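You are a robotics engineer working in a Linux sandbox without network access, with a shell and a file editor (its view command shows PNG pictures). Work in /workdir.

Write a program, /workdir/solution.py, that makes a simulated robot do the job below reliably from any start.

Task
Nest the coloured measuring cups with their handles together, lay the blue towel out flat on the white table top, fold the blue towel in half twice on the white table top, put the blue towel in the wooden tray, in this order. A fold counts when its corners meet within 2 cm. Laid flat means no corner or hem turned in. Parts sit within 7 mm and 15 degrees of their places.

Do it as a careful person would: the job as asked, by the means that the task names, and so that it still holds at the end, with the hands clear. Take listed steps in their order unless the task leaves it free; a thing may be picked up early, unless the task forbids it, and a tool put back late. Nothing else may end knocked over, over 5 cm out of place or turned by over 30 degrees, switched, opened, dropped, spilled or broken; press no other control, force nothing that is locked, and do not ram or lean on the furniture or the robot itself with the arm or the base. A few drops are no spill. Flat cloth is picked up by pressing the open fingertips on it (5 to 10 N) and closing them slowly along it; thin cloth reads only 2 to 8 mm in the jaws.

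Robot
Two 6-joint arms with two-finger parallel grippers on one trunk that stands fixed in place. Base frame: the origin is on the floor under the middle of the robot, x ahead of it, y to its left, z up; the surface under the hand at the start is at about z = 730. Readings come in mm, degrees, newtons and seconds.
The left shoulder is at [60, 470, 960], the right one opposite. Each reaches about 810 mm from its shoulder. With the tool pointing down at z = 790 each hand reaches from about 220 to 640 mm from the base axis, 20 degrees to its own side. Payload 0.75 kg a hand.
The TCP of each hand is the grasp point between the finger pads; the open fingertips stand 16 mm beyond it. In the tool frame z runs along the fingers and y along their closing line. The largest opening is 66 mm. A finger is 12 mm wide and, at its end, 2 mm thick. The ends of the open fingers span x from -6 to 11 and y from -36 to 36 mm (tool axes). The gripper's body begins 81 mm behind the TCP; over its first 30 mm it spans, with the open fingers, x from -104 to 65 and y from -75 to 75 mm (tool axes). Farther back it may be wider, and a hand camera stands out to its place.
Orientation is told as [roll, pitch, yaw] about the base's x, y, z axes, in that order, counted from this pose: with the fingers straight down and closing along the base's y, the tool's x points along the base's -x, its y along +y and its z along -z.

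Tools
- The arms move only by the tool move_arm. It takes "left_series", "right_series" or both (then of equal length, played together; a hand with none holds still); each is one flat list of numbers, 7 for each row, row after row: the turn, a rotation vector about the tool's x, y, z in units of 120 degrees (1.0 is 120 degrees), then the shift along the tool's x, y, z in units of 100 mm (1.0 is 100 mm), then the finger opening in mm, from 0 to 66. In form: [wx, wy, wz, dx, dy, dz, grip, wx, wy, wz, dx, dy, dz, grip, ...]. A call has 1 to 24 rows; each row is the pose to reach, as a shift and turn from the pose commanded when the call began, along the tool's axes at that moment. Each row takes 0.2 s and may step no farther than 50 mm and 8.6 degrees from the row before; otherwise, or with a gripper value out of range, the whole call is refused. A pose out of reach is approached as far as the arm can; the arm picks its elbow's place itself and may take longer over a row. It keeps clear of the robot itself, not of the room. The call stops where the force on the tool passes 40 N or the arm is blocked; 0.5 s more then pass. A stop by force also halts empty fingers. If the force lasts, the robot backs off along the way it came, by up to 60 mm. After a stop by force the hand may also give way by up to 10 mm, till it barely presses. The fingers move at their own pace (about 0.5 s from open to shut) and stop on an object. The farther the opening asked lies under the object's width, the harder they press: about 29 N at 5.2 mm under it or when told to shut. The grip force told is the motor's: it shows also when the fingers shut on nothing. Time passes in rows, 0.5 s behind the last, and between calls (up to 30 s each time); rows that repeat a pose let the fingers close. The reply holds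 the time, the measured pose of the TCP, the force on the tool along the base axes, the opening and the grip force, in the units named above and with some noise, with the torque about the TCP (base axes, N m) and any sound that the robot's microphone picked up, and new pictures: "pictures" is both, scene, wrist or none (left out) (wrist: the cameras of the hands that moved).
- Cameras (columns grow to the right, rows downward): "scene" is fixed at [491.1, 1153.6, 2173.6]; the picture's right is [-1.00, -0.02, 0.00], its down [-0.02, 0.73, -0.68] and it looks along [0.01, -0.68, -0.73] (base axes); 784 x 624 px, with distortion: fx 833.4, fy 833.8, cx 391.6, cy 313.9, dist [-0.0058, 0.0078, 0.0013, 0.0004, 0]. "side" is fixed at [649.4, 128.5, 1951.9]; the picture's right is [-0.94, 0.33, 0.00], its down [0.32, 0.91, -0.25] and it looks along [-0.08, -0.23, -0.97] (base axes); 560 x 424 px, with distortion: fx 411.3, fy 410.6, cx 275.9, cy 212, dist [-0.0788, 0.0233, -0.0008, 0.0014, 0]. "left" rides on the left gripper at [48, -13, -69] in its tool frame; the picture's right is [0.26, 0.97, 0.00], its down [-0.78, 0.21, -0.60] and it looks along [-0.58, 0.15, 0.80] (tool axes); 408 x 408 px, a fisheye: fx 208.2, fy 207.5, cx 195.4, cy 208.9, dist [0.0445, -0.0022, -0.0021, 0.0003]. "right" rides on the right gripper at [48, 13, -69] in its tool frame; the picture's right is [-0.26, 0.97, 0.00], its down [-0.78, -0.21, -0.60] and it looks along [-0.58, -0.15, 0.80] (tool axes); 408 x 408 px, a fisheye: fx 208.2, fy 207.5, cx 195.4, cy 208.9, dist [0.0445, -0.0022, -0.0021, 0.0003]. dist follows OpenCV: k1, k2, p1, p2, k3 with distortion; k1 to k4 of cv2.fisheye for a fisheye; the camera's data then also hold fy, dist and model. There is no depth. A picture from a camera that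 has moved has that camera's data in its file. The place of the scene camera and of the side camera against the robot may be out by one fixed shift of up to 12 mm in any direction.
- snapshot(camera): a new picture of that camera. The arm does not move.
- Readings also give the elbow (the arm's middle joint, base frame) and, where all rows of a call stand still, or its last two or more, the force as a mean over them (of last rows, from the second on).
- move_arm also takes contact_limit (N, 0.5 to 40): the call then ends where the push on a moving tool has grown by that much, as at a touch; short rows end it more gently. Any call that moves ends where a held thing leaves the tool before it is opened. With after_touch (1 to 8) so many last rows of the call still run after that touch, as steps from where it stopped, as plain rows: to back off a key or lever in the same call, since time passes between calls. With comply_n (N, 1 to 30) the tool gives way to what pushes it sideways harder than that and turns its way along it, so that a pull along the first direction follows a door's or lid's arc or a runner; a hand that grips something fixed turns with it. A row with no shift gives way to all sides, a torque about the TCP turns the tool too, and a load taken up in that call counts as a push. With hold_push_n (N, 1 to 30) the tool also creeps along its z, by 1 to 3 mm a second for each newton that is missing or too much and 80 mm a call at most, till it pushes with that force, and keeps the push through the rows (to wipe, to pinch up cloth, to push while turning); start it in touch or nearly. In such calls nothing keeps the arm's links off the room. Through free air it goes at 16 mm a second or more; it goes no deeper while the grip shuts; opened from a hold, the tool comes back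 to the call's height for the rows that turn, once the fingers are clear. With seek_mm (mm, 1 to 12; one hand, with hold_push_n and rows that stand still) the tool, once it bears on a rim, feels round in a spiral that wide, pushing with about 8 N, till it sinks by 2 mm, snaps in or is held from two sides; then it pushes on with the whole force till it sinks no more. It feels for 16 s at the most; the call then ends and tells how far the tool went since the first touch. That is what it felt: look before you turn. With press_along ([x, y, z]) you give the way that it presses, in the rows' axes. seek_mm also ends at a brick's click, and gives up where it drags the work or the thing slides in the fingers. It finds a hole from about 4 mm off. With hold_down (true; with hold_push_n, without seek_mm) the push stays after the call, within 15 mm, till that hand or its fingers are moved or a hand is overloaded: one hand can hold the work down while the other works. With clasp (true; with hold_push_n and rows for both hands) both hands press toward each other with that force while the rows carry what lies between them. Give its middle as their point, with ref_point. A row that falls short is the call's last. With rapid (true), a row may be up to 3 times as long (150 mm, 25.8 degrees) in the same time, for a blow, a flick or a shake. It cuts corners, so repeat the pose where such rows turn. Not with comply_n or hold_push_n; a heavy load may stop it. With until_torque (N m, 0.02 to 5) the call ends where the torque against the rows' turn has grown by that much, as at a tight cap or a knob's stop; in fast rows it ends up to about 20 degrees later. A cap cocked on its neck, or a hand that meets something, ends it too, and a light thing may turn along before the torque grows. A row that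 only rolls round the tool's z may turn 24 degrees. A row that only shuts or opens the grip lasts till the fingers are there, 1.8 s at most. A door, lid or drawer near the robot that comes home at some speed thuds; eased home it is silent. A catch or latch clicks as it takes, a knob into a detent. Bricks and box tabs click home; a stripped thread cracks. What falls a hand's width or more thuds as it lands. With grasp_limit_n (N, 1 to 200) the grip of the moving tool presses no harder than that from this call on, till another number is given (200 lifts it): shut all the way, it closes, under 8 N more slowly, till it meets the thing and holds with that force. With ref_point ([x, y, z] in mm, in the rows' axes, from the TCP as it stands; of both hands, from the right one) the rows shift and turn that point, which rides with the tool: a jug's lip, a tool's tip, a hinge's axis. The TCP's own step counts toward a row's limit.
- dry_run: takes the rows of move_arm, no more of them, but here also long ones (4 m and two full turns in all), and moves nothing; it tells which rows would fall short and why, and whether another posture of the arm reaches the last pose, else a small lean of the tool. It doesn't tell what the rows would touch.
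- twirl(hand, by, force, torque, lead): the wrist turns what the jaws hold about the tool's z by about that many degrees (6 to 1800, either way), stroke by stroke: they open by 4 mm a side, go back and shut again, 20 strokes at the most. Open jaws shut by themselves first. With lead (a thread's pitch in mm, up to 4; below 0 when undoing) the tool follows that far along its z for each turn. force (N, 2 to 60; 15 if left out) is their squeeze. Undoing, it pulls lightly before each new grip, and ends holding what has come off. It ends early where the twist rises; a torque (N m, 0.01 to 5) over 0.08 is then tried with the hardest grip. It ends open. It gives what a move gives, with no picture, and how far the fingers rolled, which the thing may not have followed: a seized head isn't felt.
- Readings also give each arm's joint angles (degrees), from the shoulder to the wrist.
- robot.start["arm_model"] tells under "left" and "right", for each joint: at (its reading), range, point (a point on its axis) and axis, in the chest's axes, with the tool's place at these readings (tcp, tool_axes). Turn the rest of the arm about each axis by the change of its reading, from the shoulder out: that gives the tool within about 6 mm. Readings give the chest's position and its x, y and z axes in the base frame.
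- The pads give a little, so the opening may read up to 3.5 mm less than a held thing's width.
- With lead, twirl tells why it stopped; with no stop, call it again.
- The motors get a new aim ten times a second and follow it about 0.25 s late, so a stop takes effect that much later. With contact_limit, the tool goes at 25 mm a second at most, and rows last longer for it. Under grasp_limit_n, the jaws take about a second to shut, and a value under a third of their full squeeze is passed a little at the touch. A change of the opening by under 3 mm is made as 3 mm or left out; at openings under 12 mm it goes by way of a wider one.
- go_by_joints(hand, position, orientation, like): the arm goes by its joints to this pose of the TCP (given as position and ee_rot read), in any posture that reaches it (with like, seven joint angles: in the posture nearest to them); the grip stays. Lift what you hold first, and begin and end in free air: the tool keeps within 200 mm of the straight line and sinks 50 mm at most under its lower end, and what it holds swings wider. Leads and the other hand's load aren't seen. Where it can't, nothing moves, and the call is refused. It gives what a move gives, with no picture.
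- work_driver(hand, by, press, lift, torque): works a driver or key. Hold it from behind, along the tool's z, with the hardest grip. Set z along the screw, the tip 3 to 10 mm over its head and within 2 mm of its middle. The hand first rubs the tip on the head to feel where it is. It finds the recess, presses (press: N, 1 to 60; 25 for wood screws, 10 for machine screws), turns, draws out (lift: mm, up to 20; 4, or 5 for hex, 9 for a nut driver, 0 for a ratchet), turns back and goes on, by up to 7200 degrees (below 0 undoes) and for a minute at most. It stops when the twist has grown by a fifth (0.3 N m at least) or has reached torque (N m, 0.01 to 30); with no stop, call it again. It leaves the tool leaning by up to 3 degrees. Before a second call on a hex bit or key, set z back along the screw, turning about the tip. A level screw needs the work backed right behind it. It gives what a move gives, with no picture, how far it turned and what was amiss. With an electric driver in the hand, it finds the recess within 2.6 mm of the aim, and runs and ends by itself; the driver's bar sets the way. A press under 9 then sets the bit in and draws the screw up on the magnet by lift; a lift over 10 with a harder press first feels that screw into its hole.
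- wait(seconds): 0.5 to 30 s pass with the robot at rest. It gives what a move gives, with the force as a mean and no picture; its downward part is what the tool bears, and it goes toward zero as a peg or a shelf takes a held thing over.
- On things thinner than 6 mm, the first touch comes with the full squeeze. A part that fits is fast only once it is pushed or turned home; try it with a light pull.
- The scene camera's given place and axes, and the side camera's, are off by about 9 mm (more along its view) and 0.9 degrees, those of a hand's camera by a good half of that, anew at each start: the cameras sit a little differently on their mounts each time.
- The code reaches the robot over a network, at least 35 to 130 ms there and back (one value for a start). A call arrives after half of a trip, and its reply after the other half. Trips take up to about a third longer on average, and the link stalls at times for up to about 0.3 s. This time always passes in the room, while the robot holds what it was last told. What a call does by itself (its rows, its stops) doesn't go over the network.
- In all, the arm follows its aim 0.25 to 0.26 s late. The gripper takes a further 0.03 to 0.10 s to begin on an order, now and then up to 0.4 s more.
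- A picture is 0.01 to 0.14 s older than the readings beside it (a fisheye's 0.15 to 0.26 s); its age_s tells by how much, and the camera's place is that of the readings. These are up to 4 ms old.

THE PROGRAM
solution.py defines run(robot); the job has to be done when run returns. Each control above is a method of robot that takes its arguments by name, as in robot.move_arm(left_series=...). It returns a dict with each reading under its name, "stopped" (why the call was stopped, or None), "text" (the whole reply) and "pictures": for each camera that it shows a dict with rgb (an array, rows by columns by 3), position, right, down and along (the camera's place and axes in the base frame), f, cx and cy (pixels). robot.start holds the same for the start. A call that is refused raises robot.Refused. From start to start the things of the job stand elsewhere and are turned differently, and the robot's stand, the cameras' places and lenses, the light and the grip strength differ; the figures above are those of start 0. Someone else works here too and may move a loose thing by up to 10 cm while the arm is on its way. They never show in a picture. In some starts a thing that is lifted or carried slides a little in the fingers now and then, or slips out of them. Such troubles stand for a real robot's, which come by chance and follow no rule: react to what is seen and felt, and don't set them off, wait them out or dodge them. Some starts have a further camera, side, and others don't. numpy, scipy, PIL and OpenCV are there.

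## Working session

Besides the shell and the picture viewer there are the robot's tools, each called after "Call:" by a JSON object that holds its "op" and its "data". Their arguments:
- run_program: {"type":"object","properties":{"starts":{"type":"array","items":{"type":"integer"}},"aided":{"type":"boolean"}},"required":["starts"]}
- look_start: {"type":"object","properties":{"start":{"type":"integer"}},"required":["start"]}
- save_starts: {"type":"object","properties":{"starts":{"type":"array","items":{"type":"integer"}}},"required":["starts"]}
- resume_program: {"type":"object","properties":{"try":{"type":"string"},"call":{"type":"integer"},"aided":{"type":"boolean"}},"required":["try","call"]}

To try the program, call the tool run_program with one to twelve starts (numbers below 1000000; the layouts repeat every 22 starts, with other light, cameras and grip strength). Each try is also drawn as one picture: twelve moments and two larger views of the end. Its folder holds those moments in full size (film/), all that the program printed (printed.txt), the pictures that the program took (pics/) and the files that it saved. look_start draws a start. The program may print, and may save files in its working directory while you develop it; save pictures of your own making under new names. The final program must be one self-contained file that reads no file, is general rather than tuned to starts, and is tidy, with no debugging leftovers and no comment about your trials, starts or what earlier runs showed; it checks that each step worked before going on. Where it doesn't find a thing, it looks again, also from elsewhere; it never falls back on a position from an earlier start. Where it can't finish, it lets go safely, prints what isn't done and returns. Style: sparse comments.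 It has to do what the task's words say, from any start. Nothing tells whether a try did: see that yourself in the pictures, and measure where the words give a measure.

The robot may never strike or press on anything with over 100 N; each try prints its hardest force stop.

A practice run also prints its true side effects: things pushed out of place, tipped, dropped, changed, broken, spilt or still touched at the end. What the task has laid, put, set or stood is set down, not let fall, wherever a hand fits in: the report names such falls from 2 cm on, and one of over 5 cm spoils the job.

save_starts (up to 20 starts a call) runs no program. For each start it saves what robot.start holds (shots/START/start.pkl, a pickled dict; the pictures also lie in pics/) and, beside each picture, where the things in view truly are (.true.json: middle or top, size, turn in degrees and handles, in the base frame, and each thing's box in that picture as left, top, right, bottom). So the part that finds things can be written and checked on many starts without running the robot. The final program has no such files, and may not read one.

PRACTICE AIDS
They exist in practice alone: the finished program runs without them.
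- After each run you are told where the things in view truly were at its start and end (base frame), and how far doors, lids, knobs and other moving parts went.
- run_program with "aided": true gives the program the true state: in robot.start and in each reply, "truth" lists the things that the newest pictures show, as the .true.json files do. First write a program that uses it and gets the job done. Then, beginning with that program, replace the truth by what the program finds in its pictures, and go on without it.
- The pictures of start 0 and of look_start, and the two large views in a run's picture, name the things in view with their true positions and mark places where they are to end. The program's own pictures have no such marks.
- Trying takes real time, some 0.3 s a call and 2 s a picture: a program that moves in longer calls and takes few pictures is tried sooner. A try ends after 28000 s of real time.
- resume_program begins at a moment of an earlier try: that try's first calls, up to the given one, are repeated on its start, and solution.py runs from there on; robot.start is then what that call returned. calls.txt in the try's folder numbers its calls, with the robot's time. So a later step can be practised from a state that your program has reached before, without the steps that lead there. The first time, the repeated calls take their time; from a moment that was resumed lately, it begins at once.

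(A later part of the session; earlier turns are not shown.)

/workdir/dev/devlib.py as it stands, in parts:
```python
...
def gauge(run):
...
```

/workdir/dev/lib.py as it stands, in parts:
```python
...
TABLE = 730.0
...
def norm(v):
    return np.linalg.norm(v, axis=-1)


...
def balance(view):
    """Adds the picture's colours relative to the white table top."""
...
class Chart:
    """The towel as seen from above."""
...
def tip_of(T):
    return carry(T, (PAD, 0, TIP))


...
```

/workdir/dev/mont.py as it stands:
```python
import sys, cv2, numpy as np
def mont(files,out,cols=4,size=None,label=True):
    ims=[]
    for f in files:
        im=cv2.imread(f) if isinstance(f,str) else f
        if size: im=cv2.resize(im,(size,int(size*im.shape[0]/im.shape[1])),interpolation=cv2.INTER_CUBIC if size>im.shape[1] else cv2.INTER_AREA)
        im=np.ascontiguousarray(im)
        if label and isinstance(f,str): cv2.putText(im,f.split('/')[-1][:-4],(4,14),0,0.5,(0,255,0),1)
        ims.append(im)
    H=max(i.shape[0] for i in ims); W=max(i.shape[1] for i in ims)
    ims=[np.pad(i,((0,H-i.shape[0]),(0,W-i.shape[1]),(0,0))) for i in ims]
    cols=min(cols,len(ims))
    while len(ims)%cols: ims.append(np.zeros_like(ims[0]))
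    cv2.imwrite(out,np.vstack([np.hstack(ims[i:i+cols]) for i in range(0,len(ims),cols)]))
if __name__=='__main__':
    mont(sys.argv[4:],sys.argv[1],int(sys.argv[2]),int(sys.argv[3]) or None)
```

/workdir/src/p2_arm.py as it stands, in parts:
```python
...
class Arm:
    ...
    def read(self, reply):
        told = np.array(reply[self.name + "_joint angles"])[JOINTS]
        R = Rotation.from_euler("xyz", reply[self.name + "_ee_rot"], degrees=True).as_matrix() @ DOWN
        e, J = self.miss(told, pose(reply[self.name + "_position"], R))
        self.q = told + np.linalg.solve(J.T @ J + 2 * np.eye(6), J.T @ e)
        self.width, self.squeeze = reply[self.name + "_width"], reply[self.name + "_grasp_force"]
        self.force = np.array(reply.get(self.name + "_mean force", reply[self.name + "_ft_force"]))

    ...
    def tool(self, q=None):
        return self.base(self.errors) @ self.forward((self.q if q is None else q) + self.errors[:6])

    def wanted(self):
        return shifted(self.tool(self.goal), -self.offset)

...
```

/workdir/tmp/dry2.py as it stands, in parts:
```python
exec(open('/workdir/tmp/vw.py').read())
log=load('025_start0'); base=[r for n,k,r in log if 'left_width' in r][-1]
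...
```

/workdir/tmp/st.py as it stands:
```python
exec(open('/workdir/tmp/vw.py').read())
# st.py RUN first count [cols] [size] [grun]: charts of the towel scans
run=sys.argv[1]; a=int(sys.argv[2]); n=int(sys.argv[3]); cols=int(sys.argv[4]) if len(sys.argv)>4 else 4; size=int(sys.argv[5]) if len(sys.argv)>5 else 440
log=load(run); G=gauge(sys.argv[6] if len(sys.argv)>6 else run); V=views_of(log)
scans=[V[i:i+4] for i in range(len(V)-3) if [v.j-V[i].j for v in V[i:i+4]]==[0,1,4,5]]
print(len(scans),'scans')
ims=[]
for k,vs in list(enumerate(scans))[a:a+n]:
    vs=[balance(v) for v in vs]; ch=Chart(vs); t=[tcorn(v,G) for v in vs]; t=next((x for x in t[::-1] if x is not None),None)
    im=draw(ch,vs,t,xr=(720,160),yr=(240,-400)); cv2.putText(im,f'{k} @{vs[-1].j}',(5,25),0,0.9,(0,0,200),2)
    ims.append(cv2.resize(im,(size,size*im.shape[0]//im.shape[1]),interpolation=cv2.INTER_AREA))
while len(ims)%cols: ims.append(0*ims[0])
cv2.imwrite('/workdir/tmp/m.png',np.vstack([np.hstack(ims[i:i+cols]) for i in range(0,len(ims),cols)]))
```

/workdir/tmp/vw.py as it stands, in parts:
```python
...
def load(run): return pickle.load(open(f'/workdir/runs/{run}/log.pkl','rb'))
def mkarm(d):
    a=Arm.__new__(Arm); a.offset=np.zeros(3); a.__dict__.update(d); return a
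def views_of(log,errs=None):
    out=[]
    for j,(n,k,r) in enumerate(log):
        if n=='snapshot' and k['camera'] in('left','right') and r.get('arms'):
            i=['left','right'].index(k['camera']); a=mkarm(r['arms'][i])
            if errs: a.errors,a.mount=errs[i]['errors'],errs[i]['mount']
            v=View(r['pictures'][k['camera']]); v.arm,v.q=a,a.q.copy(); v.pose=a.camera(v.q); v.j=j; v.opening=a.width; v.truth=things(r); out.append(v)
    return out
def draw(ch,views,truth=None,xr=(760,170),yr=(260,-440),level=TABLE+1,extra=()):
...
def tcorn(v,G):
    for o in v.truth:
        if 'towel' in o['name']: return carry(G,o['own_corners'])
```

Call:
{"op": "run_program", "data": {"starts": [0,1,2,3,4,5,6,7,10,13,16,17], "aided": true}}

```text
start 0: the program ran to its end; ended at 1111 s after 737 calls; force stops 0; side effects: checked towel is still touched; picture: runs/046_start0/film.png
truly, at the start (base frame, mm): plastic measure middle [636.0, 111.0, 753.0], turned 6.0 degrees; plastic measure middle [681.0, -105.0, 753.0], turned 37.0 degrees; plastic measure middle [308.0, 231.0, 753.0], turned -155.0 degrees; plastic measure middle [350.0, 98.0, 752.0], turned 174.0 degrees; plastic measure middle [545.0, 270.0, 752.0], turned 146.0 degrees; plastic measure middle [519.0, -9.0, 752.0], turned -3.0 degrees; plastic measure middle [337.0, -41.0, 751.0], turned 172.0 degrees; blue towel middle [505.0, -223.0, 758.0], its own corners [[544.0, -225.0, 731.0], [477.0, -349.0, 731.0], [553.0, -265.0, 731.0], [487.0, -93.0, 731.0]], 18% lying open; white table top top [595.0, -190.0, 730.0], turned 90.0 degrees; wooden tray top [555.0, -499.0, 736.0], turned -93.0 degrees
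truly, at the end (base frame, mm): plastic measure middle [539.0, 238.0, 753.0], turned -4.0 degrees; plastic measure middle [540.0, 238.0, 757.0], turned -4.0 degrees; plastic measure middle [540.0, 237.0, 761.0], turned -4.0 degrees; plastic measure middle [540.0, 238.0, 764.0], turned -4.0 degrees; plastic measure middle [541.0, 241.0, 768.0], turned 2.0 degrees; plastic measure middle [540.0, 240.0, 771.0], turned -4.0 degrees; plastic measure middle [538.0, 234.0, 775.0], turned -13.0 degrees; blue towel middle [457.0, -97.0, 734.0], its own corners [[552.0, -226.0, 732.0], [545.0, -228.0, 732.0], [565.0, 20.0, 731.0], [571.0, 11.0, 736.0]], 42% lying open; white table top top [595.0, -190.0, 730.0], turned 90.0 degrees; wooden tray top [555.0, -499.0, 736.0], turned -93.0 degrees; wooden tray middle [555.0, -499.0, 745.0], turned -93.0 degrees
truly, parts that move: second window handle turns from 0 (shut) to 90 (open) degrees: 0 at the start, 0 to 0 on the way, 0 at the end
N408/0 | 0.18 | !rner is not to be seen | 0.21 | 0.60 | A0.82[  4   2  90 103] | F0.97[4 5 1 3] | F0.96[ 8  2 20  1] | F0.94[19  3 34  2] | F0.92[ 1  4 81 13] | F0.93[ 1  4 80  8] | F0.93[ 1  4 75 13] | F0.97[13  2 28  1] | F0.97[3 2 6 1] | fold1 True (9, 8) | FAILED

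start 1: the program ran to its end; ended at 1100 s after 710 calls; force stops 0; side effects: checked towel is still touched; picture: runs/046_start1/film.png
truly, at the start (base frame, mm): plastic measure middle [562.0, 172.0, 753.0], turned 1.0 degrees; plastic measure middle [588.0, -56.0, 753.0], turned -36.0 degrees; plastic measure middle [315.0, 281.0, 753.0], turned -166.0 degrees; plastic measure middle [297.0, 159.0, 752.0], turned -167.0 degrees; plastic measure middle [556.0, 286.0, 752.0], turned 0.0 degrees; plastic measure middle [425.0, 26.0, 752.0], turned -162.0 degrees; plastic measure middle [309.0, -50.0, 751.0], turned -97.0 degrees; blue towel middle [446.0, -221.0, 761.0], its own corners [[499.0, -212.0, 731.0], [408.0, -329.0, 731.0], [486.0, -277.0, 738.0], [429.0, -83.0, 731.0]], 19% lying open; white table top top [545.0, -140.0, 730.0], turned 90.0 degrees; wooden tray top [493.0, -441.0, 736.0], turned -82.0 degrees
truly, at the end (base frame, mm): plastic measure middle [485.0, 288.0, 753.0], turned 0.0 degrees; plastic measure middle [486.0, 286.0, 757.0], turned -3.0 degrees; plastic measure middle [487.0, 287.0, 761.0], turned 0.0 degrees; plastic measure middle [488.0, 286.0, 764.0], turned -2.0 degrees; plastic measure middle [486.0, 287.0, 768.0], turned 1.0 degrees; plastic measure middle [486.0, 284.0, 771.0], turned -7.0 degrees; plastic measure middle [487.0, 283.0, 775.0], turned -3.0 degrees; blue towel middle [494.0, -72.0, 948.0], its own corners [[452.0, -267.0, 1040.0], [454.0, 135.0, 1049.0], [479.0, 115.0, 789.0], [497.0, -287.0, 870.0]], 22% lying open; white table top top [545.0, -140.0, 730.0], turned 90.0 degrees; wooden tray top [493.0, -441.0, 736.0], turned -82.0 degrees; wooden tray middle [493.0,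 -441.0, 745.0], turned -82.0 degrees
truly, parts that move: second window handle turns from 0 (shut) to 90 (open) degrees: 0 at the start, 0 to 0 on the way, 0 at the end
N399/3 | 0.18 | 0.50 | A0.65 | !pinch missed the towel | A0.66 | !pinch missed the towel | A0.66 | !s now the measured one | A0.14 | 0.41 | !s now the measured one | 0.21 | 0.28 | 0.50 | A0.67 | A0.73 | F0.89[ 0  0 45 79] | FAILED

start 2: the program ran to its end; ended at 990 s after 674 calls; force stops 0; side effects: none; picture: runs/046_start2/film.png
truly, at the start (base frame, mm): plastic measure middle [507.0, 167.0, 753.0], turned -7.0 degrees; plastic measure middle [549.0, -22.0, 753.0], turned 13.0 degrees; plastic measure middle [387.0, 332.0, 753.0], turned 59.0 degrees; plastic measure middle [316.0, 174.0, 752.0], turned 150.0 degrees; plastic measure middle [666.0, 244.0, 752.0], turned 97.0 degrees; plastic measure middle [394.0, 38.0, 752.0], turned -157.0 degrees; plastic measure middle [284.0, 15.0, 751.0], turned -67.0 degrees; blue towel middle [430.0, -224.0, 759.0], its own corners [[491.0, -216.0, 733.0], [394.0, -338.0, 731.0], [469.0, -304.0, 767.0], [406.0, -92.0, 731.0]], 19% lying open; white table top top [545.0, -140.0, 730.0], turned 90.0 degrees; wooden tray top [526.0, -454.0, 736.0], turned -91.0 degrees
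truly, at the end (base frame, mm): plastic measure middle [417.0, 293.0, 753.0], turned 0.0 degrees; plastic measure middle [418.0, 292.0, 757.0], turned 0.0 degrees; plastic measure middle [418.0, 291.0, 761.0], turned 0.0 degrees; plastic measure middle [418.0, 291.0, 764.0], turned 0.0 degrees; plastic measure middle [418.0, 291.0, 768.0], turned 4.0 degrees; plastic measure middle [419.0, 289.0, 771.0], turned 1.0 degrees; plastic measure middle [419.0, 292.0, 775.0], turned 1.0 degrees; blue towel middle [437.0, -55.0, 734.0], its own corners [[337.0, 157.0, 731.0], [301.0, -271.0, 736.0], [568.0, -257.0, 748.0], [580.0, 141.0, 731.0]], 85% lying open; white table top top [545.0, -140.0, 730.0], turned 90.0 degrees; wooden tray top [526.0, -454.0, 736.0], turned -91.0 degrees; wooden tray middle [526.0, -454.0, 745.0], turned -91.0 degrees
truly, parts that move: second window handle turns from 0 (shut) to 90 (open) degrees: 0 at the start, 0 to 0 on the way, 0 at the end
N372/0 | 0.18 | !rner is not to be seen | 0.23 | !pinch missed the towel | 0.22 | !pinch missed the towel | 0.23 | 0.53 | A0.79 | F0.80 | A0.75 | A0.81[ 8  1 60 79] | F0.78 | A0.89[32  1  9 18] | F0.75 | F0.86[32  1 68  1] | F0.86[44  1 48  9] | FAILED not flat

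start 3: the program ran to its end; ended at 1100 s after 739 calls; force stops 0; side effects: none; picture: runs/046_start3/film.png
truly, at the start (base frame, mm): plastic measure middle [592.0, 128.0, 753.0], turned 1.0 degrees; plastic measure middle [626.0, -2.0, 753.0], turned 3.0 degrees; plastic measure middle [421.0, 209.0, 753.0], turned -175.0 degrees; plastic measure middle [406.0, 92.0, 752.0], turned -167.0 degrees; plastic measure middle [699.0, 264.0, 752.0], turned 150.0 degrees; plastic measure middle [444.0, -9.0, 752.0], turned 8.0 degrees; plastic measure middle [330.0, -128.0, 751.0], turned -80.0 degrees; blue towel middle [453.0, -268.0, 761.0], its own corners [[500.0, -259.0, 731.0], [437.0, -385.0, 731.0], [483.0, -346.0, 794.0], [438.0, -138.0, 731.0]], 18% lying open; white table top top [595.0, -190.0, 730.0], turned 90.0 degrees; wooden tray top [548.0, -504.0, 736.0], turned -93.0 degrees; wooden tray middle [548.0, -504.0, 745.0], turned -93.0 degrees
truly, at the end (base frame, mm): plastic measure middle [342.0, 232.0, 753.0], turned 0.0 degrees; plastic measure middle [343.0, 231.0, 757.0], turned 4.0 degrees; plastic measure middle [343.0, 228.0, 761.0], turned 1.0 degrees; plastic measure middle [341.0, 227.0, 764.0], turned 0.0 degrees; plastic measure middle [342.0, 229.0, 768.0], turned 0.0 degrees; plastic measure middle [342.0, 231.0, 771.0], turned 1.0 degrees; plastic measure middle [342.0, 234.0, 775.0], turned 0.0 degrees; blue towel middle [449.0, -71.0, 732.0], its own corners [[579.0, 154.0, 731.0], [609.0, -273.0, 731.0], [315.0, -296.0, 738.0], [293.0, 137.0, 738.0]], 98% lying open; white table top top [595.0, -190.0, 730.0], turned 90.0 degrees; wooden tray top [548.0, -504.0, 736.0], turned -93.0 degrees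; wooden tray middle [548.0, -504.0, 745.0], turned -93.0 degrees
truly, parts that move: second window handle turns from 0 (shut) to 90 (open) degrees: 0 at the start, 0 to 0 on the way, 0 at the end
N460/1 | 0.18 | !rner is not to be seen | 0.24 | 0.40 | 0.40 | 0.61 | A0.63 | A0.60 | A0.71 | A0.62 | !pinch missed the towel | A0.63 | A0.75 | F0.97[4 5 1 2] | F0.97[5 3 1 2] | FAILED

start 4: the program ran to its end; ended at 881 s after 608 calls; force stops 0; side effects: none; picture: runs/046_start4/film.png
truly, at the start (base frame, mm): plastic measure middle [598.0, 161.0, 753.0], turned -5.0 degrees; plastic measure middle [572.0, 6.0, 753.0], turned -18.0 degrees; plastic measure middle [305.0, 289.0, 753.0], turned 177.0 degrees; plastic measure middle [362.0, 178.0, 752.0], turned -13.0 degrees; plastic measure middle [495.0, 359.0, 752.0], turned 95.0 degrees; plastic measure middle [406.0, 36.0, 752.0], turned -167.0 degrees; plastic measure middle [260.0, -41.0, 751.0], turned -55.0 degrees; blue towel middle [419.0, -230.0, 761.0], its own corners [[473.0, -227.0, 731.0], [380.0, -337.0, 731.0], [473.0, -279.0, 796.0], [415.0, -78.0, 731.0]], 19% lying open; white table top top [545.0, -140.0, 730.0], turned 90.0 degrees; wooden tray top [455.0, -455.0, 736.0], turned -79.0 degrees; wooden tray middle [455.0, -455.0, 745.0], turned -79.0 degrees
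truly, at the end (base frame, mm): plastic measure middle [526.0, 296.0, 753.0], turned 2.0 degrees; plastic measure middle [528.0, 295.0, 757.0], turned 1.0 degrees; plastic measure middle [529.0, 294.0, 761.0], turned 1.0 degrees; plastic measure middle [528.0, 292.0, 764.0], turned 2.0 degrees; plastic measure middle [526.0, 292.0, 768.0], turned 1.0 degrees; plastic measure middle [526.0, 291.0, 771.0], turned -4.0 degrees; plastic measure middle [526.0, 296.0, 775.0], turned 2.0 degrees; blue towel middle [415.0, -44.0, 731.0], its own corners [[552.0, 178.0, 733.0], [566.0, -254.0, 731.0], [274.0, -267.0, 733.0], [263.0, 167.0, 732.0]], 99% lying open; white table top top [545.0, -140.0, 730.0], turned 90.0 degrees; wooden tray top [455.0, -455.0, 736.0], turned -79.0 degrees; wooden tray middle [455.0, -455.0, 745.0], turned -79.0 degrees
truly, parts that move: second window handle turns from 0 (shut) to 90 (open) degrees: 0 at the start, 0 to 0 on the way, 0 at the end
N346/0 | 0.20 | 0.46 | !corner is out of reach | 0.18 | !pinch missed the towel | 0.20 | 0.56 | A0.75 | F0.97[ 4  1 26  1] | !s now the measured one | F0.91[11 14  0 30] | F0.95[ 0  1  1 37] | F0.98[2 4 2 1] | FAILED move stopped: out of reach

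start 5: the program ran to its end; ended at 1101 s after 688 calls; force stops 0; side effects: checked towel is still touched; picture: runs/046_start5/film.png
truly, at the start (base frame, mm): plastic measure middle [610.0, 126.0, 753.0], turned 4.0 degrees; plastic measure middle [652.0, -69.0, 753.0], turned -3.0 degrees; plastic measure middle [338.0, 254.0, 753.0], turned 88.0 degrees; plastic measure middle [422.0, 116.0, 752.0], turned -165.0 degrees; plastic measure middle [633.0, 275.0, 752.0], turned 94.0 degrees; plastic measure middle [442.0, -35.0, 752.0], turned -165.0 degrees; plastic measure middle [338.0, -59.0, 751.0], turned -91.0 degrees; blue towel middle [496.0, -261.0, 759.0], its own corners [[540.0, -259.0, 731.0], [469.0, -384.0, 731.0], [550.0, -328.0, 741.0], [471.0, -129.0, 731.0]], 18% lying open; white table top top [595.0, -190.0, 730.0], turned 90.0 degrees; wooden tray top [451.0, -533.0, 736.0], turned -91.0 degrees; wooden tray middle [451.0, -533.0, 745.0], turned -91.0 degrees
truly, at the end (base frame, mm): plastic measure middle [386.0, 203.0, 753.0], turned 3.0 degrees; plastic measure middle [386.0, 208.0, 757.0], turned 11.0 degrees; plastic measure middle [387.0, 204.0, 761.0], turned 4.0 degrees; plastic measure middle [387.0, 201.0, 764.0], turned 3.0 degrees; plastic measure middle [387.0, 203.0, 768.0], turned 3.0 degrees; plastic measure middle [386.0, 202.0, 771.0], turned -1.0 degrees; plastic measure middle [385.0, 206.0, 775.0], turned 4.0 degrees; blue towel middle [413.0, -80.0, 945.0], its own corners [[367.0, -252.0, 1046.0], [369.0, 24.0, 1011.0], [408.0, 121.0, 842.0], [472.0, -261.0, 848.0]], 27% lying open; white table top top [595.0, -190.0, 730.0], turned 90.0 degrees; wooden tray top [451.0, -533.0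, 736.0], turned -91.0 degrees
N403/0 | 0.17 | 0.42 | 0.51 | A0.63 | !s now the measured one | 0.20 | 0.31 | !corner is out of reach | 0.21 | !corner is out of reach | 0.17 | !corner is out of reach | 0.28 | 0.50 | 0.50 | FAILED

start 6: the program ran to its end; ended at 976 s after 673 calls; force stops 0; side effects: checked towel is still touched; picture: runs/046_start6/film.png
truly, at the start (base frame, mm): plastic measure middle [520.0, 187.0, 753.0], turned 2.0 degrees; plastic measure middle [644.0, -54.0, 753.0], turned -12.0 degrees; plastic measure middle [290.0, 296.0, 753.0], turned 106.0 degrees; plastic measure middle [330.0, 135.0, 752.0], turned -177.0 degrees; plastic measure middle [539.0, 321.0, 752.0], turned -12.0 degrees; plastic measure middle [375.0, 22.0, 752.0], turned -179.0 degrees; plastic measure middle [256.0, -59.0, 751.0], turned -8.0 degrees; blue towel middle [467.0, -225.0, 763.0], its own corners [[522.0, -235.0, 731.0], [405.0, -333.0, 731.0], [485.0, -299.0, 757.0], [450.0, -86.0, 731.0]], 19% lying open; white table top top [545.0, -140.0, 730.0], turned 90.0 degrees; wooden tray top [414.0, -475.0, 736.0], turned -94.0 degrees
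truly, at the end (base frame, mm): plastic measure middle [400.0, 302.0, 753.0], turned 62.0 degrees; plastic measure middle [401.0, 302.0, 757.0], turned 62.0 degrees; plastic measure middle [401.0, 303.0, 761.0], turned 62.0 degrees; plastic measure middle [400.0, 304.0, 764.0], turned 64.0 degrees; plastic measure middle [403.0, 302.0, 768.0], turned 58.0 degrees; plastic measure middle [403.0, 303.0, 771.0], turned 60.0 degrees; plastic measure middle [402.0, 305.0, 775.0], turned 62.0 degrees; blue towel middle [442.0, -91.0, 733.0], its own corners [[555.0, 43.0, 735.0], [565.0, 31.0, 733.0], [525.0, -246.0, 738.0], [522.0, -246.0, 731.0]], 49% lying open; white table top top [545.0, -140.0, 730.0], turned 90.0 degrees; wooden tray top [414.0, -475.0, 736.0], turned -94.0 degrees; wooden tray middle [414.0, -475.0, 745.0], turned -94.0 degrees
truly, parts that move: second window handle turns from 0 (shut) to 90 (open) degrees: 0 at the start, 0 to 0 on the way, 0 at the end
N329/0 | 0.19 | 0.50 | 0.58 | A0.64 | A0.70 | A0.71 | !pinch missed the towel | A0.71 | A0.74 | A0.56 | A0.73 | !the towel slipped | F0.90[ 5  1  1 41] | A0.93[11  1  6  5] | F0.95[2 1 3 9] | fold1 False (11, 8) | FAILED the crease did not come up between the fingers

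start 7: the program ran to its end; ended at 1101 s after 693 calls; force stops 0; side effects: none; picture: runs/046_start7/film.png
truly, at the start (base frame, mm): plastic measure middle [573.0, 156.0, 753.0], turned 4.0 degrees; plastic measure middle [605.0, -103.0, 753.0], turned 71.0 degrees; plastic measure middle [325.0, 277.0, 753.0], turned -171.0 degrees; plastic measure middle [347.0, 168.0, 752.0], turned -177.0 degrees; plastic measure middle [720.0, 292.0, 752.0], turned -2.0 degrees; plastic measure middle [364.0, -17.0, 752.0], turned -92.0 degrees; plastic measure middle [276.0, 47.0, 751.0], turned -48.0 degrees; blue towel middle [396.0, -190.0, 765.0], its own corners [[444.0, -178.0, 731.0], [382.0, -300.0, 731.0], [457.0, -229.0, 794.0], [344.0, -58.0, 741.0]], 19% lying open; white table top top [545.0, -140.0, 730.0], turned 90.0 degrees; wooden tray top [398.0, -456.0, 736.0], turned -89.0 degrees; wooden tray middle [398.0, -456.0, 745.0], turned -89.0 degrees
truly, at the end (base frame, mm): plastic measure middle [519.0, 281.0, 753.0], turned 0.0 degrees; plastic measure middle [520.0, 281.0, 757.0], turned 1.0 degrees; plastic measure middle [520.0, 279.0, 761.0], turned 0.0 degrees; plastic measure middle [519.0, 282.0, 764.0], turned 0.0 degrees; plastic measure middle [520.0, 281.0, 768.0], turned 1.0 degrees; plastic measure middle [521.0, 283.0, 771.0], turned 1.0 degrees; plastic measure middle [519.0, 281.0, 775.0], turned 1.0 degrees; blue towel middle [398.0, -43.0, 733.0], its own corners [[244.0, -246.0, 733.0], [285.0, 153.0, 757.0], [545.0, 170.0, 731.0], [533.0, -263.0, 741.0]], 91% lying open; white table top top [545.0, -140.0, 730.0], turned 90.0 degrees; wooden tray top [398.0, -456.0, 736.0], turned -89.0 degrees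; wooden tray middle [398.0, -456.0, 745.0], turned -89.0 degrees
N368/0 | 0.20 | 0.42 | 0.41 | !s now the measured one | 0.26 | 0.38 | 0.25 | 0.52 | A0.79 | A0.75 | !pinch missed the towel | A0.74 | F0.87[54  1  0  7] | A0.92[24  1  6  4] | F0.90[40  6  1  3] | FAILED

start 10: the program ran to its end; ended at 760 s after 532 calls; force stops 0; side effects: none; picture: runs/046_start10/film.png
truly, at the start (base frame, mm): plastic measure middle [520.0, 108.0, 753.0], turned -5.0 degrees; plastic measure middle [600.0, -63.0, 753.0], turned -29.0 degrees; plastic measure middle [303.0, 257.0, 753.0], turned 147.0 degrees; plastic measure middle [307.0, 101.0, 752.0], turned -156.0 degrees; plastic measure middle [599.0, 237.0, 752.0], turned 14.0 degrees; plastic measure middle [367.0, -31.0, 752.0], turned 150.0 degrees; plastic measure middle [246.0, 1.0, 751.0], turned 13.0 degrees; blue towel middle [433.0, -270.0, 759.0], its own corners [[482.0, -263.0, 731.0], [426.0, -396.0, 731.0], [498.0, -327.0, 743.0], [401.0, -126.0, 731.0]], 19% lying open; white table top top [545.0, -190.0, 730.0], turned 90.0 degrees; wooden tray top [468.0, -540.0, 736.0], turned -96.0 degrees; wooden tray middle [468.0, -540.0, 745.0], turned -96.0 degrees
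truly, at the end (base frame, mm): plastic measure middle [440.0, 232.0, 753.0], turned 0.0 degrees; plastic measure middle [441.0, 232.0, 757.0], turned 1.0 degrees; plastic measure middle [441.0, 231.0, 761.0], turned 2.0 degrees; plastic measure middle [440.0, 227.0, 764.0], turned 1.0 degrees; plastic measure middle [439.0, 226.0, 768.0], turned -1.0 degrees; plastic measure middle [439.0, 224.0, 771.0], turned -7.0 degrees; plastic measure middle [441.0, 230.0, 775.0], turned 1.0 degrees; blue towel middle [496.0, -526.0, 754.0], its own corners [[374.0, -602.0, 738.0], [487.0, -373.0, 731.0], [361.0, -579.0, 743.0], [382.0, -611.0, 738.0]], 30% lying open; white table top top [545.0, -190.0, 730.0], turned 90.0 degrees; wooden tray top [466.0, -542.0, 736.0], turned -96.0 degrees; wooden tray middle [466.0, -542.0, 745.0], turned -96.0 degrees
truly, parts that move: second window handle turns from 0 (shut) to 90 (open) degrees: 0 at the start, 0 to 0 on the way, 0 at the end
N339/0 | 0.18 | 0.59 | A0.75 | F0.96[ 3  2  7 11] | F0.97[1 2 4 4] | F0.99[3 2 2 2] | fold1 True (8, 7) | fold2 False 30 | FAILED the tray is not to be seen

start 13: the program ran to its end; ended at 1042 s after 693 calls; force stops 0; side effects: none; picture: runs/046_start13/film.png
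truly, at the start (base frame, mm): plastic measure middle [592.0, 70.0, 753.0], turned -2.0 degrees; plastic measure middle [699.0, -116.0, 753.0], turned 9.0 degrees; plastic measure middle [354.0, 179.0, 753.0], turned 149.0 degrees; plastic measure middle [392.0, -23.0, 752.0], turned 179.0 degrees; plastic measure middle [676.0, 208.0, 752.0], turned -34.0 degrees; plastic measure middle [356.0, -131.0, 752.0], turned -90.0 degrees; plastic measure middle [278.0, 30.0, 751.0], turned -97.0 degrees; blue towel middle [505.0, -273.0, 758.0], its own corners [[544.0, -275.0, 731.0], [477.0, -399.0, 731.0], [553.0, -315.0, 731.0], [487.0, -143.0, 731.0]], 18% lying open; white table top top [595.0, -240.0, 730.0], turned 90.0 degrees; wooden tray top [458.0, -545.0, 736.0], turned -89.0 degrees; wooden tray middle [458.0, -545.0, 745.0], turned -89.0 degrees
truly, at the end (base frame, mm): plastic measure middle [539.0, 199.0, 753.0], turned 35.0 degrees; plastic measure middle [540.0, 195.0, 757.0], turned 36.0 degrees; plastic measure middle [540.0, 195.0, 761.0], turned 35.0 degrees; plastic measure middle [542.0, 197.0, 764.0], turned 33.0 degrees; plastic measure middle [542.0, 198.0, 768.0], turned 34.0 degrees; plastic measure middle [542.0, 198.0, 771.0], turned 34.0 degrees; plastic measure middle [540.0, 198.0, 775.0], turned 35.0 degrees; blue towel middle [490.0, -135.0, 734.0], its own corners [[524.0, 62.0, 758.0], [522.0, -315.0, 745.0], [370.0, -353.0, 731.0], [366.0, 71.0, 733.0]], 75% lying open; white table top top [595.0, -240.0, 730.0], turned 90.0 degrees; wooden tray top [458.0, -545.0, 736.0], turned -89.0 degrees; wooden tray middle [458.0, -545.0, 745.0], turned -89.0 degrees
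N407/0 | 0.18 | !corner is out of reach | 0.21 | !pinch missed the towel | 0.38 | !the towel slipped | 0.37 | !pinch missed the towel | 0.38 | !pinch missed the towel | 0.38 | !pinch missed the towel | 0.39 | 0.35 | 0.55 | A0.76 | F0.93[38  0 18  1] | !s now the measured one | F0.84[59 34 12  1] | A0.64 | !pinch missed the towel | A0.64 | FAILED not flat

start 16: the program ran to its end; ended at 1042 s after 681 calls; force stops 0; side effects: none; picture: runs/046_start16/film.png
truly, at the start (base frame, mm): plastic measure middle [583.0, 112.0, 753.0], turned -5.0 degrees; plastic measure middle [570.0, -115.0, 753.0], turned 58.0 degrees; plastic measure middle [265.0, 231.0, 753.0], turned -104.0 degrees; plastic measure middle [323.0, 103.0, 752.0], turned 180.0 degrees; plastic measure middle [520.0, 238.0, 752.0], turned 6.0 degrees; plastic measure middle [353.0, -6.0, 752.0], turned -165.0 degrees; plastic measure middle [242.0, -96.0, 751.0], turned -77.0 degrees; blue towel middle [329.0, -224.0, 759.0], its own corners [[377.0, -214.0, 731.0], [331.0, -363.0, 731.0], [378.0, -280.0, 788.0], [294.0, -97.0, 731.0]], 19% lying open; white table top top [495.0, -190.0, 730.0], turned 90.0 degrees; wooden tray top [471.0, -551.0, 736.0], turned -87.0 degrees; wooden tray middle [471.0, -551.0, 745.0], turned -87.0 degrees
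truly, at the end (base frame, mm): plastic measure middle [403.0, 256.0, 753.0], turned 61.0 degrees; plastic measure middle [405.0, 254.0, 757.0], turned 61.0 degrees; plastic measure middle [405.0, 253.0, 761.0], turned 58.0 degrees; plastic measure middle [401.0, 255.0, 764.0], turned 60.0 degrees; plastic measure middle [401.0, 256.0, 768.0], turned 59.0 degrees; plastic measure middle [401.0, 256.0, 771.0], turned 60.0 degrees; plastic measure middle [397.0, 254.0, 775.0], turned 63.0 degrees; blue towel middle [478.0, -93.0, 737.0], its own corners [[519.0, -276.0, 737.0], [537.0, 100.0, 764.0], [408.0, 125.0, 735.0], [407.0, -276.0, 733.0]], 54% lying open; white table top top [495.0, -190.0, 730.0], turned 90.0 degrees; wooden tray top [471.0, -551.0, 736.0], turned -87.0 degrees; wooden tray middle [471.0, -551.0, 745.0], turned -87.0 degrees
N327/1 | 0.19 | !corner is out of reach | 0.22 | 0.43 | 0.56 | A0.67 | A0.56 | A0.58 | A0.56 | A0.80[ 17   0  59 110] | !s now the measured one | F0.20 | 0.49 | 0.56 | A0.78 | A0.78 | FAILED not flat

start 17: the program ran to its end; ended at 781 s after 550 calls; force stops 0; side effects: none; picture: runs/046_start17/film.png
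truly, at the start (base frame, mm): plastic measure middle [583.0, 107.0, 753.0], turned -2.0 degrees; plastic measure middle [690.0, -137.0, 753.0], turned -18.0 degrees; plastic measure middle [354.0, 208.0, 753.0], turned 179.0 degrees; plastic measure middle [371.0, 93.0, 752.0], turned 178.0 degrees; plastic measure middle [542.0, 261.0, 752.0], turned -179.0 degrees; plastic measure middle [512.0, -21.0, 752.0], turned -168.0 degrees; plastic measure middle [366.0, -39.0, 751.0], turned -40.0 degrees; blue towel middle [495.0, -257.0, 759.0], its own corners [[543.0, -251.0, 731.0], [477.0, -381.0, 731.0], [542.0, -306.0, 731.0], [471.0, -110.0, 731.0]], 19% lying open; white table top top [595.0, -190.0, 730.0], turned 90.0 degrees; wooden tray top [541.0, -501.0, 736.0], turned -80.0 degrees
truly, at the end (base frame, mm): plastic measure middle [535.0, 239.0, 753.0], turned 1.0 degrees; plastic measure middle [538.0, 236.0, 757.0], turned 2.0 degrees; plastic measure middle [538.0, 234.0, 761.0], turned 1.0 degrees; plastic measure middle [536.0, 233.0, 764.0], turned 0.0 degrees; plastic measure middle [536.0, 236.0, 768.0], turned 1.0 degrees; plastic measure middle [538.0, 237.0, 771.0], turned 4.0 degrees; plastic measure middle [540.0, 246.0, 775.0], turned 20.0 degrees; blue towel middle [430.0, -50.0, 740.0], its own corners [[590.0, -4.0, 733.0], [447.0, -204.0, 731.0], [405.0, -202.0, 734.0], [389.0, -35.0, 731.0]], 35% lying open; white table top top [595.0, -190.0, 730.0], turned 90.0 degrees; wooden tray top [541.0, -501.0, 736.0], turned -80.0 degrees; wooden tray middle [541.0, -501.0, 745.0], turned -80.0 degrees
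truly, parts that move: second window handle turns from 0 (shut) to 90 (open) degrees: 0 at the start, 0 to 0 on the way, 0 at the end
N381/0 | 0.17 | 0.56 | A0.68 | A0.83[ 2  3 71 79] | F0.98[1 4 1 2] | F0.98[4 1 2 1] | F0.98[2 2 3 1] | fold1 False (16, 15) | fold2 False 271 | FAILED bad fold
```

```bash
cd /workdir; cat runs/046_start*/dbg.txt | grep -E "^STOP|^move stopped" | cut -c1-110 | sed 's/row [0-9]*/row N/' | sort | uniq -c; python3 tmp/st.py 046_start3 0 12 6 320; cp tmp/m.png tmp/m1.png;  python3 tmp/st.py 046_start6 0 12 6 320; python3 -c "
import cv2,numpy as np
cv2.imwrite('tmp/m.png',np.vstack([cv2.imread('tmp/m1.png'),cv2.imread('tmp/m.png')]))"
```

```text
      4 STOP stopped in row N (left hand): the held thing left the tool;
      6 STOP stopped in row N (left hand): the held thing left the tool; 
      5 STOP stopped in row N (right hand): the held thing left the tool
      4 STOP stopped in row N (right hand): the held thing left the tool;
      1 move stopped: stopped in row N (left hand): the held thing left the tool; the commanded pose is now the measur
13 scans
14 scans
```

View /workdir/tmp/m.png

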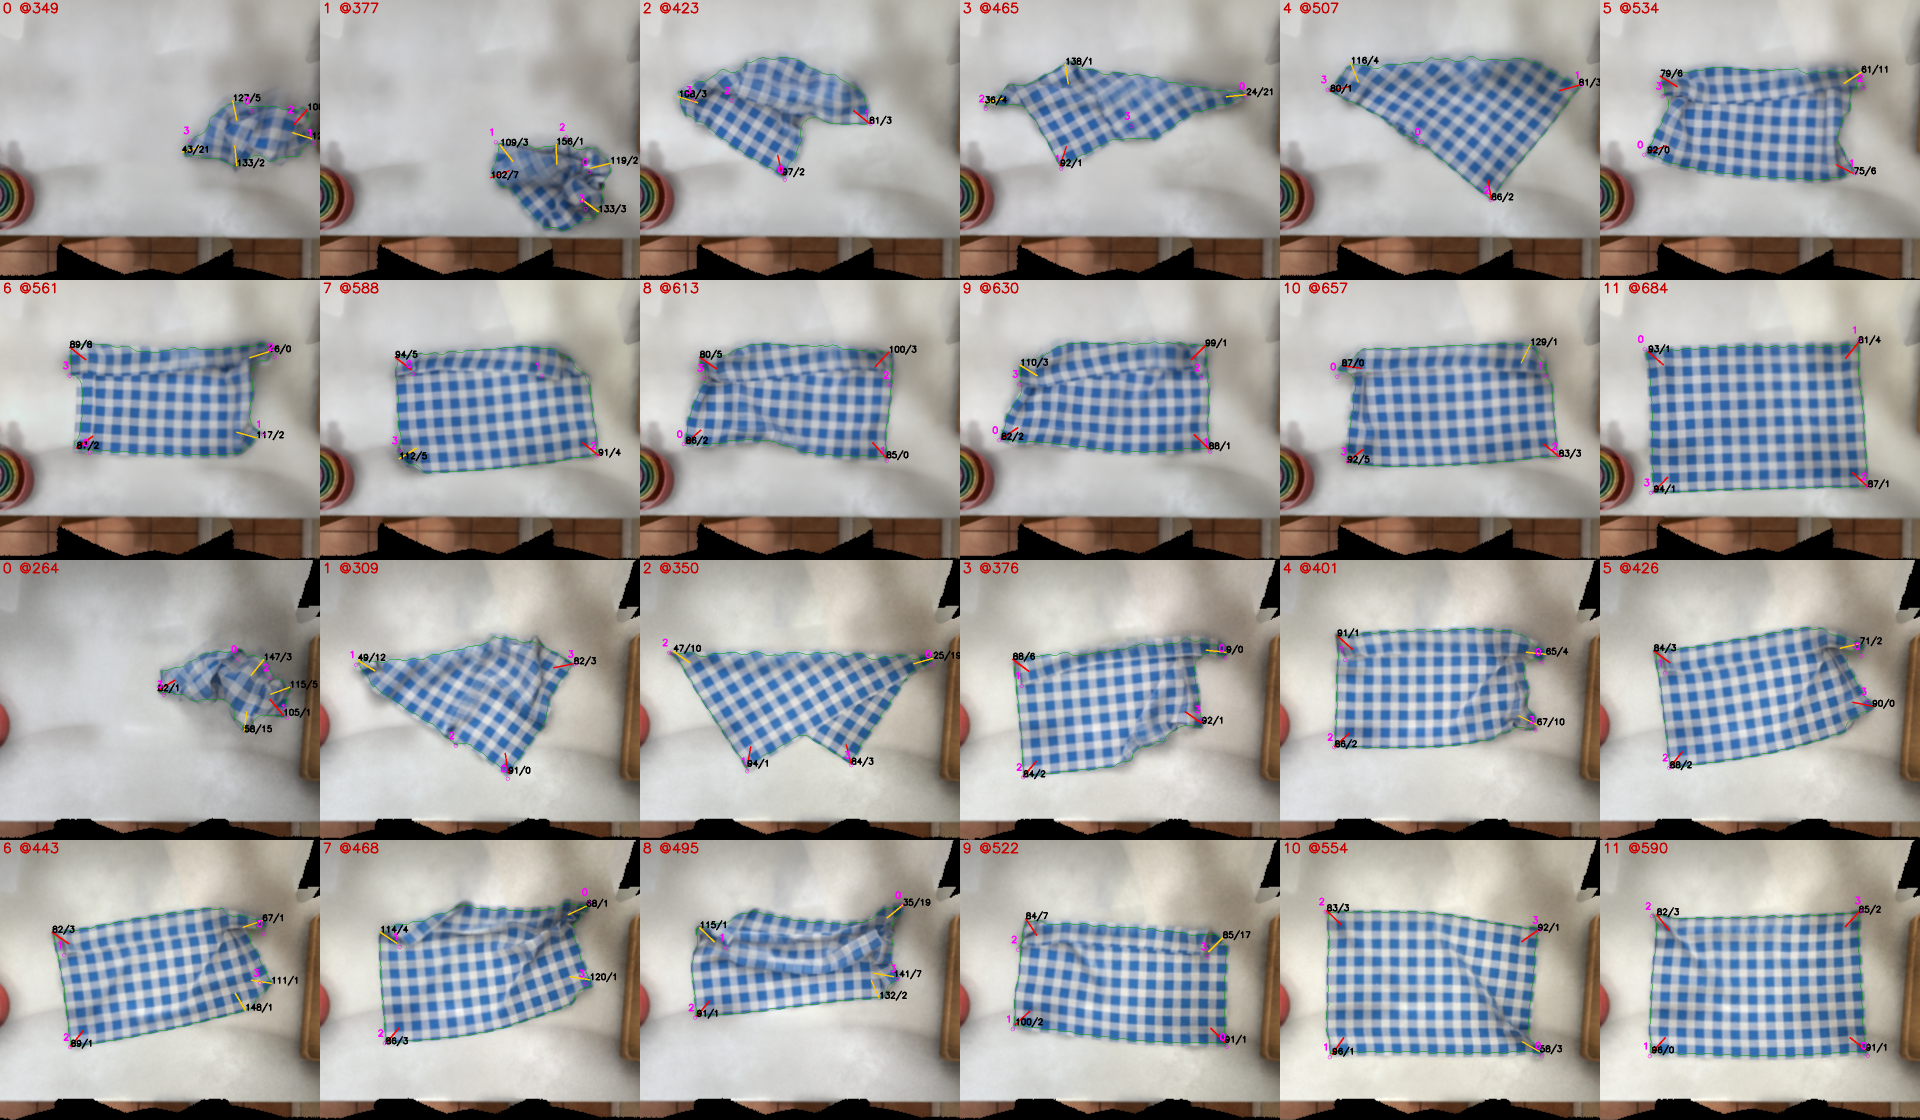

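```bash
cd /workdir; cat > tmp/tr.py <<'EOF'
exec(open('/workdir/tmp/vw.py').read())
ims=[]
for run in sys.argv[1:]:
    log=load(run); G=gauge(run); n=0
    for v in views_of(log):
        r=log[v.j][2]; R=mkarm(r['arms'][1])
        if v.arm.name=='left' and R.grip==0 and abs(tip_of(R.wanted())[2]-TABLE-110)<15:
            t=tcorn(v,G); tip=tip_of(R.tool()); v=balance(v); ch=Chart([v]); n+=1
            if n>2: break
            im=draw(ch,[v],t,xr=(520,160),yr=(120,-440),extra=[tip]); 
            cv2.putText(im,f'{run[9:]} {v.j} '+('' if t is None else str(np.sort(norm(t-tip)).astype(int))),(4,22),0,0.8,(0,0,200),2); ims.append(cv2.resize(im,(392,252),interpolation=cv2.INTER_AREA))
ims=ims[:20]
while len(ims)%5: ims.append(0*ims[0])
cv2.imwrite('/workdir/tmp/m.png',np.vstack([np.hstack(ims[i:i+5]) for i in range(0,len(ims),5)]))
EOF
python3 tmp/tr.py 046_start{0,2,3,4,5,13,16,10,17,7,1}; grep -h -B1 -E "pinch missed|slipped" runs/046_start*/dbg.txt | grep -E "shut|span" | sed 's/array//g; s/np.float64//g; s/  */ /g' | cut -c1-170
```

```text
 shut [('left', ([535., 119., 731.]), 3.4, (2.4), ([-1.2, -0.8, 3.7])), ('right', ([ 528., -202., 730.]), 0.0, (4.0), ([ 2.6, -2.3, 6.1]))]
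 shut [('left', ([530., 99., 732.]), 10.2, (4.8), ([-2.1, -0.7, 4.8])), ('right', ([ 527., -198., 730.]), 0.0, (3.6), ([ 2.8, -2.3, 5.4]))]
 shut [('left', ([373., -70., 733.]), 0.0, (6.8), ([-1. , -0.4, 7.4]))]
 shut [('right', ([360., -75., 730.]), 1.2, (3.5), ([-0.3, -0. , 0.1]))]
 shut [('right', ([338., -77., 730.]), 0.0, (3.4), ([ 0.2, -0.1, -0.7]))]
 shut [('right', ([336., -81., 730.]), 0.0, (3.7), ([ 0.2, -0.9, 0.7]))]
 shut [('right', ([332., -65., 730.]), 0.0, (2.9), ([-0.5, -0.3, -0.1]))]
 shut [('left', ([409., 46., 730.]), 3.2, (2.3), ([0.4, 1.5, 0.3])), ('right', ([ 446., -311., 730.]), 0.0, (2.5), ([-0.3, -0.5, 0.6]))]
 shut [('right', ([ 397., -103., 730.]), 0.4, (3.1), ([ 0.2, -0.2, -0.1]))]
 shut [('right', ([ 401., -112., 730.]), 0.0, (3.4), ([-0.1, -0.1, -0.7]))]
 shut [('left', ([547., 93., 733.]), 4.3, (6.4), ([-0.6, -1.3, 1. ])), ('right', ([ 551., -234., 730.]), 0.7, (5.4), ([0.3, 1.2, 0.3]))]
 shut [('left', ([ 326., -138., 733.]), 0.0, (7.2), ([-0.2, -1.6, -1.9]))]
 shut [('left', ([332., 80., 730.]), 3.6, (3.4), ([ 1.9, -0.3, 9. ])), ('right', ([ 435., -270., 730.]), 0.0, (3.1), ([-1. , -0.5, -1. ]))]
 span 376 10.7 -9.6 6.5
 shut [('left', ([349., 109., 730.]), 0.0, (3.0), ([ 0.3, 1.2, -1.1])), ('right', ([ 349., -261., 730.]), 2.4, (3.0), ([-3.6, -1.8, -3.7]))]
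```

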